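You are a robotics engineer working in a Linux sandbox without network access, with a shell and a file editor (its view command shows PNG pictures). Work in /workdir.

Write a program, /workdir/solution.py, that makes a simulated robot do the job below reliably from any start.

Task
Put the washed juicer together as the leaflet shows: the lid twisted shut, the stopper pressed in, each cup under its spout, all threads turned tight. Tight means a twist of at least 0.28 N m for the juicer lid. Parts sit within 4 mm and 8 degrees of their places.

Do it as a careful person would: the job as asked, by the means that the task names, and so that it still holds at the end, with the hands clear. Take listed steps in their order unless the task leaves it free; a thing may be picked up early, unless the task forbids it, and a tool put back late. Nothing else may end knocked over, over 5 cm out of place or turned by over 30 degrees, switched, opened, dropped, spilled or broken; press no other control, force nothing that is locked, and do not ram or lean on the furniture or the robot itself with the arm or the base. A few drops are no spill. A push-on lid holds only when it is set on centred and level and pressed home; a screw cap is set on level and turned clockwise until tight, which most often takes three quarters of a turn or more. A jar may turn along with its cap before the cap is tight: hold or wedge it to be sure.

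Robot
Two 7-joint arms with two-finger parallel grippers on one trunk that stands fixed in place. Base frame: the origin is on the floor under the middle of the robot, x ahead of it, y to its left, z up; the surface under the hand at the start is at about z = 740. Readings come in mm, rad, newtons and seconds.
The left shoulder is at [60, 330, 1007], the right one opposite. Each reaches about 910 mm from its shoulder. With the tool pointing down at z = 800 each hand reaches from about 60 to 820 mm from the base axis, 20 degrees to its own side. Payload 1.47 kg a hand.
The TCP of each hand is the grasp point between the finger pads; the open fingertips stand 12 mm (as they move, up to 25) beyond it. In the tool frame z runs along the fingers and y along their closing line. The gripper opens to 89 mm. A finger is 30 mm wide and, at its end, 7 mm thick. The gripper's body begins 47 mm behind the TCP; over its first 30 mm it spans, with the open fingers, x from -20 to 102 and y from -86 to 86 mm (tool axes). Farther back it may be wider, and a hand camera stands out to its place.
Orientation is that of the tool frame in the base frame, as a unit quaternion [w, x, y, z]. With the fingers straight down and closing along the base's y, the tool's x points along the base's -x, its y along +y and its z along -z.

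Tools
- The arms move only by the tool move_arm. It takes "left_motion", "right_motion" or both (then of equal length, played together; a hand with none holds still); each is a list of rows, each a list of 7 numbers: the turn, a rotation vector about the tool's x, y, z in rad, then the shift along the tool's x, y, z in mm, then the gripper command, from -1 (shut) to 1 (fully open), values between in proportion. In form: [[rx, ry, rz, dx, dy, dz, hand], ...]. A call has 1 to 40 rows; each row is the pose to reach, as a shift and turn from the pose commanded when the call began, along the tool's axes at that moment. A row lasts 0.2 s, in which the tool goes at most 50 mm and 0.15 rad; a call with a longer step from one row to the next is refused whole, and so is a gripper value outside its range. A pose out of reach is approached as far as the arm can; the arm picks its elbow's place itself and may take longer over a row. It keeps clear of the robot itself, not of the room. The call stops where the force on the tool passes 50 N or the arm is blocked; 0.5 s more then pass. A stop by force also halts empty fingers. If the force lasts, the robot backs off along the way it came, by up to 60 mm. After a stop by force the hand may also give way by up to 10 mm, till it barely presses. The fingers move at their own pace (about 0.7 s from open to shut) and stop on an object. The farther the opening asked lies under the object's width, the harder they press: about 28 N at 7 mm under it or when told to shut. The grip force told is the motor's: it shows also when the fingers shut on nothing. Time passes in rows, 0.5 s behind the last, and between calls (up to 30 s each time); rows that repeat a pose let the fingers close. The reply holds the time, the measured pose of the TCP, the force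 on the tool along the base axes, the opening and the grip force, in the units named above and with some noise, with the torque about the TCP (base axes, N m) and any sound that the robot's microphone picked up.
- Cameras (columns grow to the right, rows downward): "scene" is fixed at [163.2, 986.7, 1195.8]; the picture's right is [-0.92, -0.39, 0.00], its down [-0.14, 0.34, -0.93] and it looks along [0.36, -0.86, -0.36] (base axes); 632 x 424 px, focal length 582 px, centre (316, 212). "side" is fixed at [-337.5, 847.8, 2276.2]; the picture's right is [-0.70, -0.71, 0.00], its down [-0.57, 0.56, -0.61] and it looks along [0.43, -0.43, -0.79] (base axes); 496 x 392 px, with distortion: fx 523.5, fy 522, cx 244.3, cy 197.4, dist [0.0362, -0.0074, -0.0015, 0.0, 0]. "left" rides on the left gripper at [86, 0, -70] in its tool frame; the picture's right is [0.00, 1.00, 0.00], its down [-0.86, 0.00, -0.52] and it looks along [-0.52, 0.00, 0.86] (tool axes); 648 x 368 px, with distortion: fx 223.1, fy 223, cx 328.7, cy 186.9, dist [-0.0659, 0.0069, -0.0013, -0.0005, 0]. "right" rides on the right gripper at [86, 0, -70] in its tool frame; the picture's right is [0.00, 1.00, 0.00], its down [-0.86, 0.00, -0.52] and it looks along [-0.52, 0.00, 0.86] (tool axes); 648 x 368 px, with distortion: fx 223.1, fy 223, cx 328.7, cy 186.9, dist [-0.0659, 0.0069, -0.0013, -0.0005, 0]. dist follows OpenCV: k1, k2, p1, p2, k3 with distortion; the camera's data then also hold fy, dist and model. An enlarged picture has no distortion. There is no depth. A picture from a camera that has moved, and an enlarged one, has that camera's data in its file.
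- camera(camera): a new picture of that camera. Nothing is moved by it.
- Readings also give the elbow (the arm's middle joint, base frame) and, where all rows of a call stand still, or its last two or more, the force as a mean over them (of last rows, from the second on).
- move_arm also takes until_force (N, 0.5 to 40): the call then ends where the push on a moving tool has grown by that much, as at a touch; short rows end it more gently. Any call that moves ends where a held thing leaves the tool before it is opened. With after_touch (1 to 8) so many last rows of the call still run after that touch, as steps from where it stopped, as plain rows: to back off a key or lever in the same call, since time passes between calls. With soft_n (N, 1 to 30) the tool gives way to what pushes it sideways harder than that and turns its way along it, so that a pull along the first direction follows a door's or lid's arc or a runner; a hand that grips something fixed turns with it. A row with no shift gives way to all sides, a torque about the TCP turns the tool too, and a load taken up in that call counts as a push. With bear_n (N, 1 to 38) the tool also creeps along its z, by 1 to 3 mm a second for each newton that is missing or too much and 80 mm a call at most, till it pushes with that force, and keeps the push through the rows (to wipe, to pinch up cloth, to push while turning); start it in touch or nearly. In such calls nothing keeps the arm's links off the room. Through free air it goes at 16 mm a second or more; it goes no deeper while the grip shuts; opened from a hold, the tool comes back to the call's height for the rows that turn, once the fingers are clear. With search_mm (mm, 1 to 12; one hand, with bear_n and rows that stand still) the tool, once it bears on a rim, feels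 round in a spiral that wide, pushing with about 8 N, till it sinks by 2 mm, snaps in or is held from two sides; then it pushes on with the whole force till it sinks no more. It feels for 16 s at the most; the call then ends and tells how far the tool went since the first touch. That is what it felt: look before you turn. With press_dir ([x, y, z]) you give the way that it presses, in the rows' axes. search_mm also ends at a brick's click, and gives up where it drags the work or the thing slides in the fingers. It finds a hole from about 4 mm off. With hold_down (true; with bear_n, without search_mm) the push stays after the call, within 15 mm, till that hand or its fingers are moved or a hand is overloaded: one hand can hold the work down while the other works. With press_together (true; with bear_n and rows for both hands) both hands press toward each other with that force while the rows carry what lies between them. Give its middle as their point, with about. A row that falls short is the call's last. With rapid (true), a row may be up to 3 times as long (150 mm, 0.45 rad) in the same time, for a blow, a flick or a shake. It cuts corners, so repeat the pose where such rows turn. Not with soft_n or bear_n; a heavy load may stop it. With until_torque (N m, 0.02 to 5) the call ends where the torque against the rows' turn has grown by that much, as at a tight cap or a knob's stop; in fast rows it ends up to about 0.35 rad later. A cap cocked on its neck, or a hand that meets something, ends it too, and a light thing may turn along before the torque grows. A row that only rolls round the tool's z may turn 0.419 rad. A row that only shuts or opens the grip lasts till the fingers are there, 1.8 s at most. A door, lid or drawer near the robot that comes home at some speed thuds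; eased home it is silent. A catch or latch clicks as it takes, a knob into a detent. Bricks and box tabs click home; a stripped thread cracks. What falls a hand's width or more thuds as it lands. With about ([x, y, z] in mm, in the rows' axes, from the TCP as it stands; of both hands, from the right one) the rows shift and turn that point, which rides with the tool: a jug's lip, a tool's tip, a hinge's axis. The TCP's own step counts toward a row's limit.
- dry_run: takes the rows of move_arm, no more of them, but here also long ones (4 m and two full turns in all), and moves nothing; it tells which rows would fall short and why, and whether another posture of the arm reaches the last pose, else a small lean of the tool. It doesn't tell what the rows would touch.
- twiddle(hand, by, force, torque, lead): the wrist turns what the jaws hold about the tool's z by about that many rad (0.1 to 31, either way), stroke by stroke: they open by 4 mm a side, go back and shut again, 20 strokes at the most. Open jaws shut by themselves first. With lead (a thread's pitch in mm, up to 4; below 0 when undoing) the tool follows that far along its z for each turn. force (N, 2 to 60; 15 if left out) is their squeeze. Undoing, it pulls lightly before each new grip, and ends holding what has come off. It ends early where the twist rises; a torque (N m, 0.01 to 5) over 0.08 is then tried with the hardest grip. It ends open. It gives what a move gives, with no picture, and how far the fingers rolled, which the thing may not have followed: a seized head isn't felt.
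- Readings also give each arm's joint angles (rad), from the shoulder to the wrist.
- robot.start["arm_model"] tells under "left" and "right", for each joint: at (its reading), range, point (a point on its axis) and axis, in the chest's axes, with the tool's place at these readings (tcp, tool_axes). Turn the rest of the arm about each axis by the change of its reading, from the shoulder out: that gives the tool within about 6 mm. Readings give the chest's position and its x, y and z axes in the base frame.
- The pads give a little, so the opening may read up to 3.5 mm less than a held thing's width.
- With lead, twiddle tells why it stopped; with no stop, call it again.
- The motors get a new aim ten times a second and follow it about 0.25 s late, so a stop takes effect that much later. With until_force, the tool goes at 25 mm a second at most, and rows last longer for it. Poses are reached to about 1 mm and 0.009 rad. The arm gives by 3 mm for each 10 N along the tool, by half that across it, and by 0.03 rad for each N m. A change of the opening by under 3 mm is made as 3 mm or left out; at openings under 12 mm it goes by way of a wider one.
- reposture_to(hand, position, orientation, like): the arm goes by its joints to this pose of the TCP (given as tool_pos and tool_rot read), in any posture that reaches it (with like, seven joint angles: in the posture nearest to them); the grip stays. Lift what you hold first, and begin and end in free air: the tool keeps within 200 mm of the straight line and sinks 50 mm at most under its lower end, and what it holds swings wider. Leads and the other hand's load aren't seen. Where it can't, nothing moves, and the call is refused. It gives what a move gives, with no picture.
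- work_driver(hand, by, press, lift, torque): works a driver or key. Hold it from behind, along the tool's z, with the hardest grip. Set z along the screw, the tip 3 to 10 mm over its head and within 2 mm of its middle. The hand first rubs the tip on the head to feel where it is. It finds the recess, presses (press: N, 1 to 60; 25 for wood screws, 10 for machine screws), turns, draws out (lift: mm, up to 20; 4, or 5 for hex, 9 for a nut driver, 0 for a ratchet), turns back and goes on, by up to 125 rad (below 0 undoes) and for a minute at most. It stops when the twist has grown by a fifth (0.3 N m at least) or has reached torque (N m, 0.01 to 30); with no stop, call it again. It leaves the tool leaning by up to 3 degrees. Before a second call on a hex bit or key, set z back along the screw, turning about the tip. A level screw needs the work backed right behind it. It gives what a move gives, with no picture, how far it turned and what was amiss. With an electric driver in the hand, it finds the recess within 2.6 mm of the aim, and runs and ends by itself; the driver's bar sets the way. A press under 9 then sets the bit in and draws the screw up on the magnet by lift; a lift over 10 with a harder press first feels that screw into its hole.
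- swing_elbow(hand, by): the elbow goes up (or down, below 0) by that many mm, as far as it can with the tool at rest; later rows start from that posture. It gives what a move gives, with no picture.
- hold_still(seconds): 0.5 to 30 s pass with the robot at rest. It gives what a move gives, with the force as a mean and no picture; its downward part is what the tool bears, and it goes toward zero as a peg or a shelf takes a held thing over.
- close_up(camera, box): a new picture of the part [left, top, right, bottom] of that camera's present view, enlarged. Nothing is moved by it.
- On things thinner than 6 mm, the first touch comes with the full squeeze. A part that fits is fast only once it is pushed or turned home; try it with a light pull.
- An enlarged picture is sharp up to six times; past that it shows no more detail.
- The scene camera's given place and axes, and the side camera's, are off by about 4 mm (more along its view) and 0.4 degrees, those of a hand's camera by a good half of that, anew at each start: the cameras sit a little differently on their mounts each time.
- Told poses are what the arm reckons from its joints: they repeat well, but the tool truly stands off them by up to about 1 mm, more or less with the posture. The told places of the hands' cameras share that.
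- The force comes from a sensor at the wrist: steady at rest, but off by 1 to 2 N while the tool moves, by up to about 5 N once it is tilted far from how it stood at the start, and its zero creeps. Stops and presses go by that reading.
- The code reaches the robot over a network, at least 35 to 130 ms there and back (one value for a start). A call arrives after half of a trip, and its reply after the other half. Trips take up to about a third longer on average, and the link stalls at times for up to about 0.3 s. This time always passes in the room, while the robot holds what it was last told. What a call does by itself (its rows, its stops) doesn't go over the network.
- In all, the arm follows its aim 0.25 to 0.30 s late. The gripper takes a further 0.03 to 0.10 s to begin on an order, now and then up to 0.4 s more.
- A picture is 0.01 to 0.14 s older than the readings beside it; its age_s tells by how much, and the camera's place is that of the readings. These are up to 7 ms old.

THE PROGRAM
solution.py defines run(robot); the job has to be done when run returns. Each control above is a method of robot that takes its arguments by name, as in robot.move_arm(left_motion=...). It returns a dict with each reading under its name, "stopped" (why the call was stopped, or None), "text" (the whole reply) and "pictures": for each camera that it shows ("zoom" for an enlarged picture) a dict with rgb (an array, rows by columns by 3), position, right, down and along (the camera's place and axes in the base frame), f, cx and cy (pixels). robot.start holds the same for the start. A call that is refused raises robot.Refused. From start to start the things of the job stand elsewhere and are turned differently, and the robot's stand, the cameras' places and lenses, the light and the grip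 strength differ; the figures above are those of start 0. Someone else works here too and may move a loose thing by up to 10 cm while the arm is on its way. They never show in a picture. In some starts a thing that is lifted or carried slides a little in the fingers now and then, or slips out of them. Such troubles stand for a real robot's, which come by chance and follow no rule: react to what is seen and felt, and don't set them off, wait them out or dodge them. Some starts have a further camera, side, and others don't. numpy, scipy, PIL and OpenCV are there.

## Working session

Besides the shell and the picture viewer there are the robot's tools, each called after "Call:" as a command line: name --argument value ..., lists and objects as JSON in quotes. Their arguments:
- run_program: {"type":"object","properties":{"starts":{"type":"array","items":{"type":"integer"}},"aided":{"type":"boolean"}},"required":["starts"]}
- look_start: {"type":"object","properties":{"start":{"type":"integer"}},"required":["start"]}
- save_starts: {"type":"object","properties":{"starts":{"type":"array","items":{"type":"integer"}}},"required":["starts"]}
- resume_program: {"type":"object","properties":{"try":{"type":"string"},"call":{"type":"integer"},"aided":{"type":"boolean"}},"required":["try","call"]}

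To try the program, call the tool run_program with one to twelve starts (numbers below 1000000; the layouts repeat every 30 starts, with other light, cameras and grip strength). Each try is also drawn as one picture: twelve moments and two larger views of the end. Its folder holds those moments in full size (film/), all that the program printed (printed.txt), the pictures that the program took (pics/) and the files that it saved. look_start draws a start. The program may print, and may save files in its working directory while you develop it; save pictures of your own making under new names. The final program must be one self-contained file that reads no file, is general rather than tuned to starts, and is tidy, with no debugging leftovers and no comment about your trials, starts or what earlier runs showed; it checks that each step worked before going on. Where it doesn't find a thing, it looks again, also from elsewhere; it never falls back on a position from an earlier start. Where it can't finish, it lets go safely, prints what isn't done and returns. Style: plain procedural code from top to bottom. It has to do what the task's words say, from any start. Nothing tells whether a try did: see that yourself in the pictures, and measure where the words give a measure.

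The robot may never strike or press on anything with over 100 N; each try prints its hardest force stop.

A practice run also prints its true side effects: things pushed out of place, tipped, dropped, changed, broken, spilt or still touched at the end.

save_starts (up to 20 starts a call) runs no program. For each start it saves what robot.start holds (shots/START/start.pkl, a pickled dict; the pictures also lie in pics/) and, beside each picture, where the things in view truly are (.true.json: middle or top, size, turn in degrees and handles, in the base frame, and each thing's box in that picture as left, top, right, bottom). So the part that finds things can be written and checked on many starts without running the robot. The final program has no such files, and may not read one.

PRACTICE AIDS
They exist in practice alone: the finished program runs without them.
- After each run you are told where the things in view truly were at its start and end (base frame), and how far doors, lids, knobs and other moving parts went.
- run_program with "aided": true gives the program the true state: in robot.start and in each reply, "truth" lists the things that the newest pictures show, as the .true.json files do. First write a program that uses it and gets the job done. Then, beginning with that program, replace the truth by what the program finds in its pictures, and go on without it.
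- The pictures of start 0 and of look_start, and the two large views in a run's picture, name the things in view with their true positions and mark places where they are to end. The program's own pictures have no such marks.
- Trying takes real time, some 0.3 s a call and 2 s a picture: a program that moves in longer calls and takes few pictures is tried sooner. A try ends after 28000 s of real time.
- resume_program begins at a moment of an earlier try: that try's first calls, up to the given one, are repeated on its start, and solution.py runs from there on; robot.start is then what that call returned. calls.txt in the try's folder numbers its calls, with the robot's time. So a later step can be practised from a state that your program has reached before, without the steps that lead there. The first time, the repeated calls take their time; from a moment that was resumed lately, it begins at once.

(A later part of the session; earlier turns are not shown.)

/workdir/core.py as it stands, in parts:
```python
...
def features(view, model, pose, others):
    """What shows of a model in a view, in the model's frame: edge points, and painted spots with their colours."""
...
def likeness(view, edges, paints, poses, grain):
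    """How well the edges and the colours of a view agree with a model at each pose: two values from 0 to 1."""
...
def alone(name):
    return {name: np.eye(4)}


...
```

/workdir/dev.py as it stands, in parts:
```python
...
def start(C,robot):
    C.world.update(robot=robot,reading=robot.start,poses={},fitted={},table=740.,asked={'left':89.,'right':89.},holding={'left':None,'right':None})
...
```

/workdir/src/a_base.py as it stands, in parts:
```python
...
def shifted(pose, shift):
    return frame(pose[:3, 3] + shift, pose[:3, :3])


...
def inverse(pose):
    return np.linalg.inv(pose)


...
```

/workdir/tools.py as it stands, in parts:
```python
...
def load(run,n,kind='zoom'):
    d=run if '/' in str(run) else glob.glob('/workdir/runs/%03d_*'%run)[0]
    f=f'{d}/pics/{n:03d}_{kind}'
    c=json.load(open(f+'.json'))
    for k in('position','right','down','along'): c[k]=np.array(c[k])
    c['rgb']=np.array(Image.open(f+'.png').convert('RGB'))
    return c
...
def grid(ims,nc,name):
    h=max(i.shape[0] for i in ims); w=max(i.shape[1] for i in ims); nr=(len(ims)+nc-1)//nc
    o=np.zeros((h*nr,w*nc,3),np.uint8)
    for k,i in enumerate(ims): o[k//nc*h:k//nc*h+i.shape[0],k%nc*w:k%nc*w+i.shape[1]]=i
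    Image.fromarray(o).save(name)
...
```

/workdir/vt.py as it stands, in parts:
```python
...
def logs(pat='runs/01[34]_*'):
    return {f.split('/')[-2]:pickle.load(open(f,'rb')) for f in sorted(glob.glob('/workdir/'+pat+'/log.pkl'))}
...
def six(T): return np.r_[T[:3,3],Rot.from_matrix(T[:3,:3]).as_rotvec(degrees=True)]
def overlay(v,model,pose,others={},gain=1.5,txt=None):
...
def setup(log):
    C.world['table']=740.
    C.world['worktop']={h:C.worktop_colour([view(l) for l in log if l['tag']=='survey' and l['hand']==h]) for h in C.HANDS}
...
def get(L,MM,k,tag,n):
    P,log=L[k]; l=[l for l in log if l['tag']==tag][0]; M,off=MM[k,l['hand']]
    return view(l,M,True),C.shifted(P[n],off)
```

```bash
cd /workdir; cat > t2.py <<'E'
from vt import *
L=logs(); MM=pickle.load(open('mounts.pkl','rb'))
ims={}
for n in C.ORDER:
    out=[]
    for k,(P,log) in L.items():
        setup(log); v,T=get(L,MM,k,'look '+n,n)
        oth={m:p for m,p in P.items() if m!=n}; t=time.time()
        F,q=C.fit([v],C.alone(n),C.shifted(T,(9,-7,0)),(10,10,1,0,0,5*('symmetry' in C.PARTS[n])),oth)
        e,p=C.features(v,C.alone(n),F,oth); s,c=C.likeness(v,e,p,F[None],.8)
        out.append('%s s%.2f c%.2f'%(six(C.inverse(T)@F)[[0,1,2,5]].round(1).tolist(),s[0],c[0])); ims.setdefault(k,[]).append(overlay(v,C.alone(n),F,oth))
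    print(f'{n:10s}',' | '.join(out),'%.1fs'%(time.time()-t))
tools.grid(ims['013_start18'],3,'m.png')
P,log=L['014_start22']; tools.grid([l['pic']['rgb'] for l in log if l['tag']=='survey'],2,'m2.png')
E
python t2.py
```

```text
black cup  [-0.2, 0.3, 0.1, 0.0] s0.83 c0.32 | [-0.1, -0.2, -0.2, 0.0] s0.83 c0.32 | [-0.4, 0.8, 0.3, 0.0] s0.76 c0.47 | [0.3, 0.8, -0.3, 0.0] s0.84 c0.44 | [-0.2, 0.2, 0.2, 0.0] s0.85 c0.37 0.3s
white cup  [0.6, 1.2, 1.7, 0.0] s0.87 c0.58 | [1.1, -0.5, 0.9, 0.0] s0.85 c0.58 | [-0.5, 1.1, 0.7, 0.0] s0.89 c0.46 | [0.8, 0.7, 0.8, 0.0] s0.91 c0.62 | [1.0, 0.7, 0.6, 0.0] s0.86 c0.59 0.3s
bowl       [0.6, 0.2, 0.8, 0.1] s0.60 c0.65 | [0.4, -0.4, 0.2, -0.1] s0.59 c0.70 | [-0.3, 0.6, 0.3, 0.3] s0.64 c0.70 | [0.9, 0.4, 0.9, -0.4] s0.59 c0.65 | [0.1, 0.7, 0.5, -0.3] s0.62 c0.60 0.4s
seal       [-0.3, 0.6, 0.0, 0.0] s0.92 c0.81 | [0.6, -0.4, 0.1, 0.0] s0.95 c0.94 | [-0.4, 0.5, 0.0, 0.0] s0.94 c0.94 | [-0.1, 0.5, 0.1, 0.0] s0.92 c0.57 | [0.5, 0.1, -0.0, 0.0] s0.92 c0.93 0.2s
stopper    [-0.5, 0.5, -0.1, 0.0] s0.88 c0.80 | [0.6, -0.5, -0.2, 0.0] s0.91 c0.90 | [-0.4, 0.4, -0.2, 0.0] s0.90 c0.77 | [0.3, 0.1, -0.1, 0.0] s0.90 c0.75 | [0.2, 0.4, -0.2, 0.0] s0.88 c0.88 0.2s
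gate       [0.4, 0.4, -0.1, 0.2] s0.86 c0.62 | [-0.1, -0.2, -0.1, -0.1] s0.84 c0.38 | [0.0, 0.3, 0.1, -0.2] s0.76 c0.48 | [-0.1, 0.3, 0.0, -0.5] s0.77 c0.41 | [0.5, 0.2, -0.0, -0.3] s0.78 c0.64 0.2s
cage       [-0.6, 0.1, 0.8, 0.1] s0.83 c0.89 | [0.8, -0.0, 1.0, -0.5] s0.76 c0.85 | [-0.5, 0.7, 0.9, -0.0] s0.76 c0.87 | [0.3, 0.3, 0.7, 0.2] s0.79 c0.87 | [0.2, 0.8, 0.7, 1.0] s0.76 c0.90 0.4s
strainer   [-0.4, 0.9, -0.6, 0.0] s0.73 c0.00 | [0.5, 0.1, -0.5, 0.0] s0.76 c0.26 | [-1.1, 0.8, -0.5, 0.0] s0.74 c0.47 | [0.1, 0.7, -0.7, 0.0] s0.86 c0.00 | [-0.4, 0.2, -0.9, 0.0] s0.74 c0.42 0.3s
auger      [0.1, -0.1, -0.0, -2.6] s0.78 c0.65 | [0.4, -0.1, 0.0, -2.8] s0.73 c0.61 | [-0.8, 0.4, 0.0, -2.9] s0.76 c0.55 | [0.7, 0.4, 0.0, -3.5] s0.73 c0.37 | [0.5, -0.2, -0.0, -3.2] s0.74 c0.73 0.3s
lid        [0.3, 0.1, 0.8, 0.0] s0.62 c0.75 | [0.5, 0.0, 0.9, 0.0] s0.66 c0.72 | [-0.3, 0.5, 1.1, 0.0] s0.64 c0.62 | [1.2, 0.7, 0.7, 0.0] s0.64 c0.81 | [0.5, 1.3, 0.9, 0.0] s0.66 c0.80 0.3s
hopper     [0.0, 0.5, 1.2, 0.0] s0.79 c0.80 | [0.9, -0.3, 0.4, 0.0] s0.78 c0.81 | [-0.6, 0.1, 0.4, 0.0] s0.79 c0.80 | [0.3, 0.1, 0.4, 0.0] s0.84 c0.82 | [0.0, -0.0, -0.0, 0.0] s0.77 c0.79 0.3s
pusher     [0.9, 0.4, 0.3, 0.0] s0.75 c0.72 | [1.0, -0.6, 0.5, 0.0] s0.78 c0.68 | [-0.3, 0.8, 0.3, 0.0] s0.71 c0.61 | [-0.2, 0.3, 0.1, 0.0] s0.78 c0.62 | [-0.5, 1.1, 0.0, 0.0] s0.77 c0.65 0.3s
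```

View /workdir/m.png

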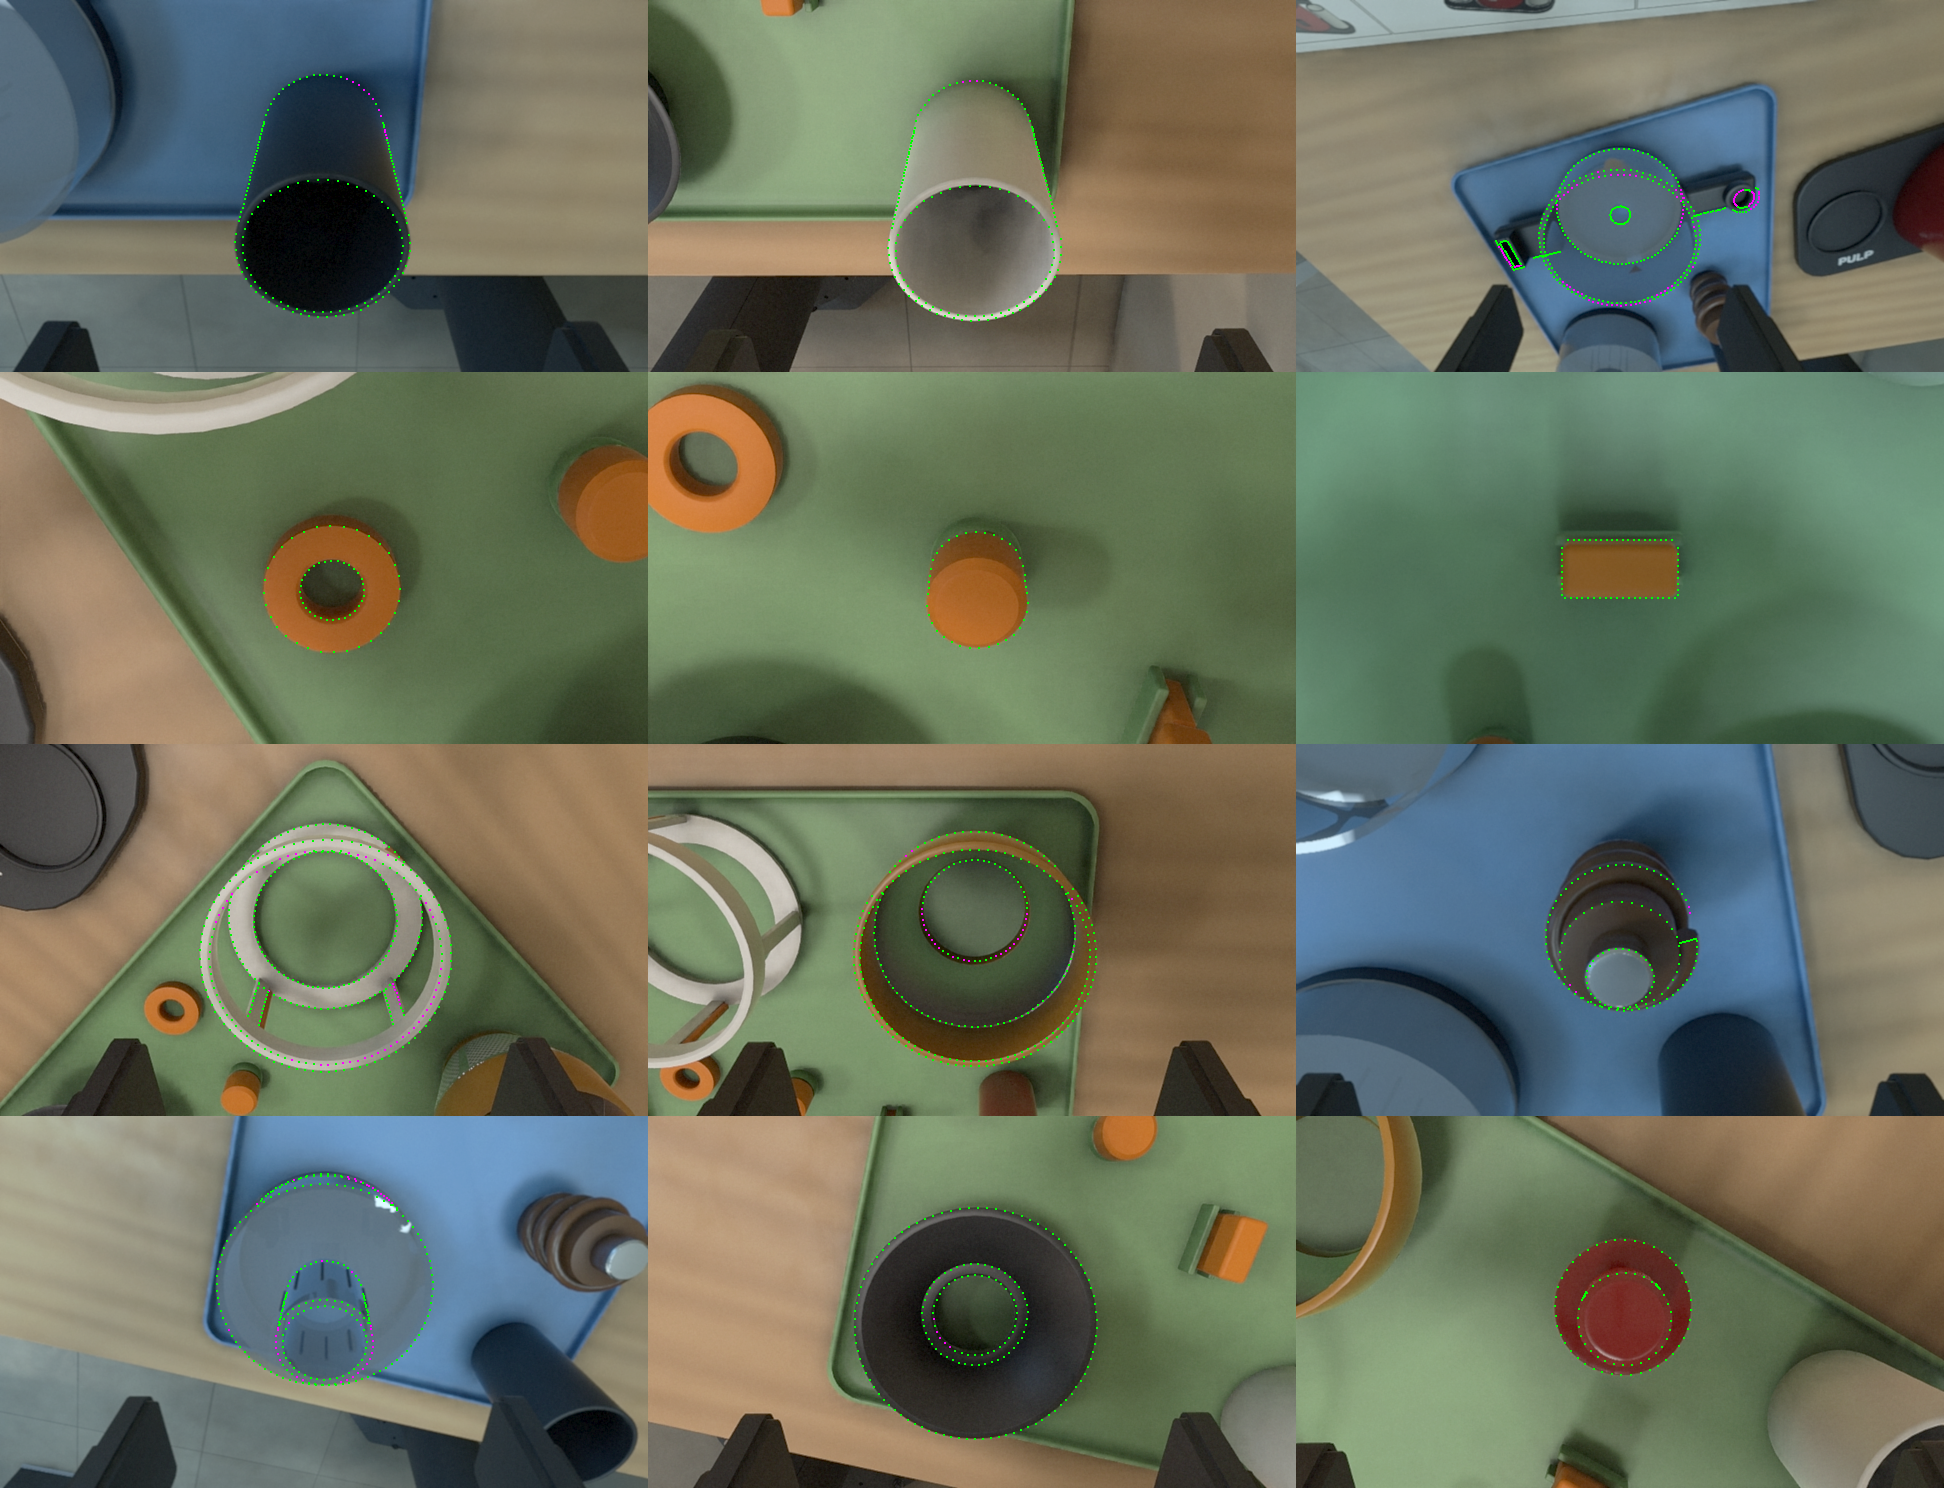

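View /workdir/m2.png

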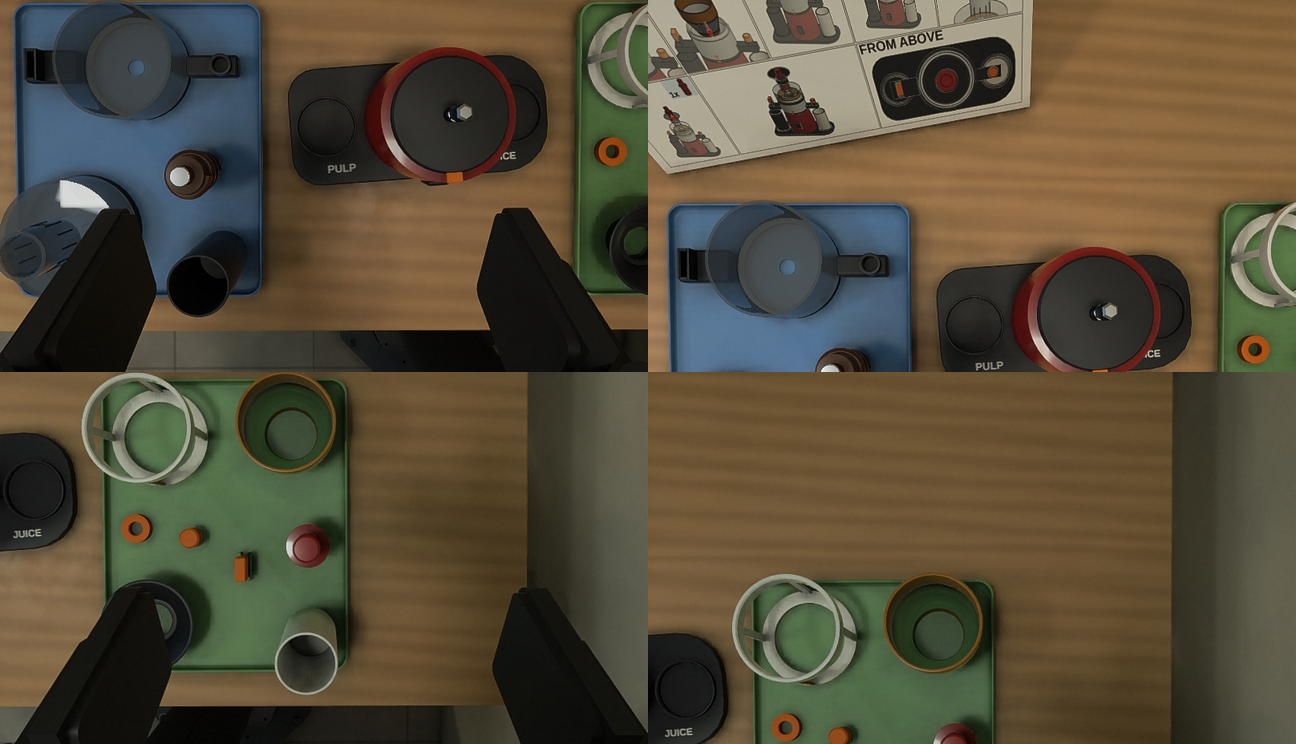

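```bash
cd /workdir; python - <<'E'
import pickle,glob,numpy as np,json
for f in sorted(glob.glob('shots/*/start.pkl'),key=lambda s:int(s.split('/')[1])):
    s=pickle.load(open(f,'rb')); print(f.split('/')[1],np.round(s['left_tool_pos']),np.round(s['right_tool_pos']),np.round(s['left_tool_rot'],2),np.round(s['right_tool_rot'],2),np.round(s['chest position']))
print(json.load(open('shots/0/pics/'+[x for x in __import__('os').listdir('shots/0/pics') if 'scene.true' in x][0]))['things'][:3])
E
ls runs/014_start8; head -c 600 runs/014_start8/calls.txt
```

```text
0 [ 419.  199. 1048.] [ 342. -190. 1129.] [ 0. -0.  1.  0.] [ 0. -0.  1.  0.] [   0.    0. 1007.]
1 [ 377.  105. 1130.] [ 395. -242. 1050.] [0. 0. 1. 0.] [0. 0. 1. 0.] [  -0.    0. 1007.]
2 [ 430.  168. 1032.] [ 405. -225. 1085.] [-0. -0.  1.  0.] [ 0. -0.  1.  0.] [  -0.    0. 1007.]
3 [ 444.  133. 1054.] [ 400. -232. 1092.] [0. 0. 1. 0.] [0. 0. 1. 0.] [  -0.    0. 1007.]
4 [ 437.  153. 1062.] [ 399. -235. 1046.] [ 0. -0.  1. -0.] [-0.  0.  1.  0.] [  -0.    0. 1007.]
5 [ 366.  141. 1119.] [ 435. -159. 1049.] [-0. -0.  1.  0.] [0. 0. 1. 0.] [   0.   -0. 1007.]
6 [ 370.  129. 1085.] [ 436. -154. 1069.] [0. 0. 1. 0.] [-0.  0.  1. -0.] [  -0.    0. 1007.]
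7 [ 474.  130. 1045.] [ 395. -241. 1064.] [ 0. -0.  1.  0.] [ 0. -0.  1.  0.] [   0.   -0. 1007.]
8 [ 360.  155. 1121.] [ 402. -230. 1106.] [ 0. -0.  1.  0.] [0. 0. 1. 0.] [  -0.   -0. 1007.]
9 [ 450.  107. 1028.] [ 523. -322. 1039.] [0. 0. 1. 0.] [ 0. -0.  1.  0.] [   0.    0. 1007.]
10 [ 354.  165. 1124.] [ 364. -145. 1104.] [ 0.  0.  1. -0.] [0. 0. 1. 0.] [   0.    0. 1007.]
11 [ 438.  150. 1029.] [ 353. -169. 1103.] [ 0. -0.  1.  0.] [-0.  0.  1.  0.] [   0.    0. 1007.]
12 [ 391.   26. 1086.] [ 402. -400. 1053.] [0. 0. 1. 0.] [0. 0. 1. 0.] [   0.   -0. 1007.]
13 [ 384.   77. 1116.] [ 365. -284. 1114.] [ 0. -0.  1.  0.] [ 0. -0.  1.  0.] [   0.    0. 1007.]
14 [ 452.   97. 1043.] [ 382. -262. 1074.] [ 0. -0.  1.  0.] [ 0. -0.  1.  0.] [  -0.   -0. 1007.]
15 [ 376.  108. 1091.] [ 354. -168. 1132.] [0. 0. 1. 0.] [0. 0. 1. 0.] [  -0.   -0. 1007.]
16 [ 433.  164. 1030.] [ 407. -221. 1071.] [ 0. -0.  1.  0.] [0. 0. 1. 0.] [   0.    0. 1007.]
17 [ 449.  112. 1047.] [ 425. -185. 1084.] [0. 0. 1. 0.] [0. 0. 1. 0.] [   0.   -0. 1007.]
18 [ 446.  121. 1029.] [ 337. -200. 1134.] [0. 0. 1. 0.] [-0.  0.  1. -0.] [  -0.    0. 1007.]
19 [ 354.  167. 1118.] [ 425. -183. 1081.] [0. 0. 1. 0.] [0. 0. 1. 0.] [   0.    0. 1007.]
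20 [ 420.  194. 1059.] [ 434. -160. 1069.] [0. 0. 1. 0.] [0. 0. 1. 0.] [  -0.    0. 1007.]
21 [ 367.  137. 1091.] [ 351. -174. 1133.] [ 0. -0.  1.  0.] [0. 0. 1. 0.] [   0.    0. 1007.]
22 [ 353.  169. 1113.] [ 434. -160. 1042.] [ 0. -0.  1.  0.] [ 0. -0.  1. -0.] [   0.   -0. 1007.]
23 [ 380.   95. 1078.] [ 397. -239. 1094.] [ 0. -0.  1.  0.] [0. 0. 1. 0.] [   0.   -0. 1007.]
24 [ 390.   34. 1060.] [ 360. -292. 1134.] [0. 0. 1. 0.] [0. 0. 1. 0.] [   0.   -0. 1007.]
25 [ 379.   99. 1124.] [ 408. -301. 1065.] [0. 0. 1. 0.] [0. 0. 1. 0.] [  -0.    0. 1007.]
26 [ 368.  132. 1096.] [ 345. -185. 1136.] [ 0.  0.  1. -0.] [ 0.  0.  1. -0.] [   0.   -0. 1007.]
27 [ 385.   73. 1114.] [ 427. -320. 1033.] [ 0. -0.  1.  0.] [ 0. -0.  1.  0.] [  -0.    0. 1007.]
28 [ 344.  187. 1116.] [ 378. -102. 1090.] [0. 0. 1. 0.] [-0.  0.  1. -0.] [  -0.   -0. 1007.]
29 [ 377.  108. 1088.] [ 409. -216. 1093.] [ 0. -0.  1.  0.] [ 0.  0.  1. -0.] [  -0.   -0. 1007.]
[{'name': 'juicer motor', 'centre': [506.0, 110.0, 825.0], 'size': [290.0, 132.0, 170.0], 'yaw': -96.0, 'tilt': 0, 'foot_top_z': [740.0, 910.0], 'box': [261, 163, 387, 294]}, {'name': 'black pulp cup', 'centre': [330.0, 325.0, 794.0], 'size': [58.0, 58.0, 100.0], 'yaw': -90.0, 'tilt': 0, 'foot_top_z': [744.0, 844.0], 'box': [370, 263, 417, 349]}, {'name': 'white juice cup', 'centre': [336.0, -300.0, 794.0], 'size': [58.0, 58.0, 100.0], 'yaw': -90.0, 'tilt': 0, 'foot_top_z': [744.0, 844.0], 'box': [452, 148, 482, 198]}]
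calls.txt
film
film.png
log.pkl
pics
printed.txt
solution.py
1 1.3 s swing_elbow
2 9.9 s move_arm
3 12.3 s move_arm
4 15.9 s reposture_to
5 17.3 s swing_elbow
6 25.9 s move_arm
7 28.3 s move_arm
8 32.0 s reposture_to
9 33.9 s move_arm
10 35.7 s move_arm
11 35.8 s close_up
12 35.9 s close_up
13 36.0 s close_up
14 36.0 s close_up
15 37.9 s move_arm
16 41.7 s move_arm
17 41.8 s close_up
18 45.0 s move_arm
19 45.1 s close_up
20 48.1 s move_arm
21 48.2 s close_up
22 50.8 s move_arm
23 50.9 s close_up
24 53.3 s move_arm
25 53.4 s close_up
26 57.2 s move_arm
27 61.2 s move_arm
28 61.3 s close_up
29 63.7 s move_arm
30 63.8 s close_up
31 66.4 s move_arm
32 66.5 
```

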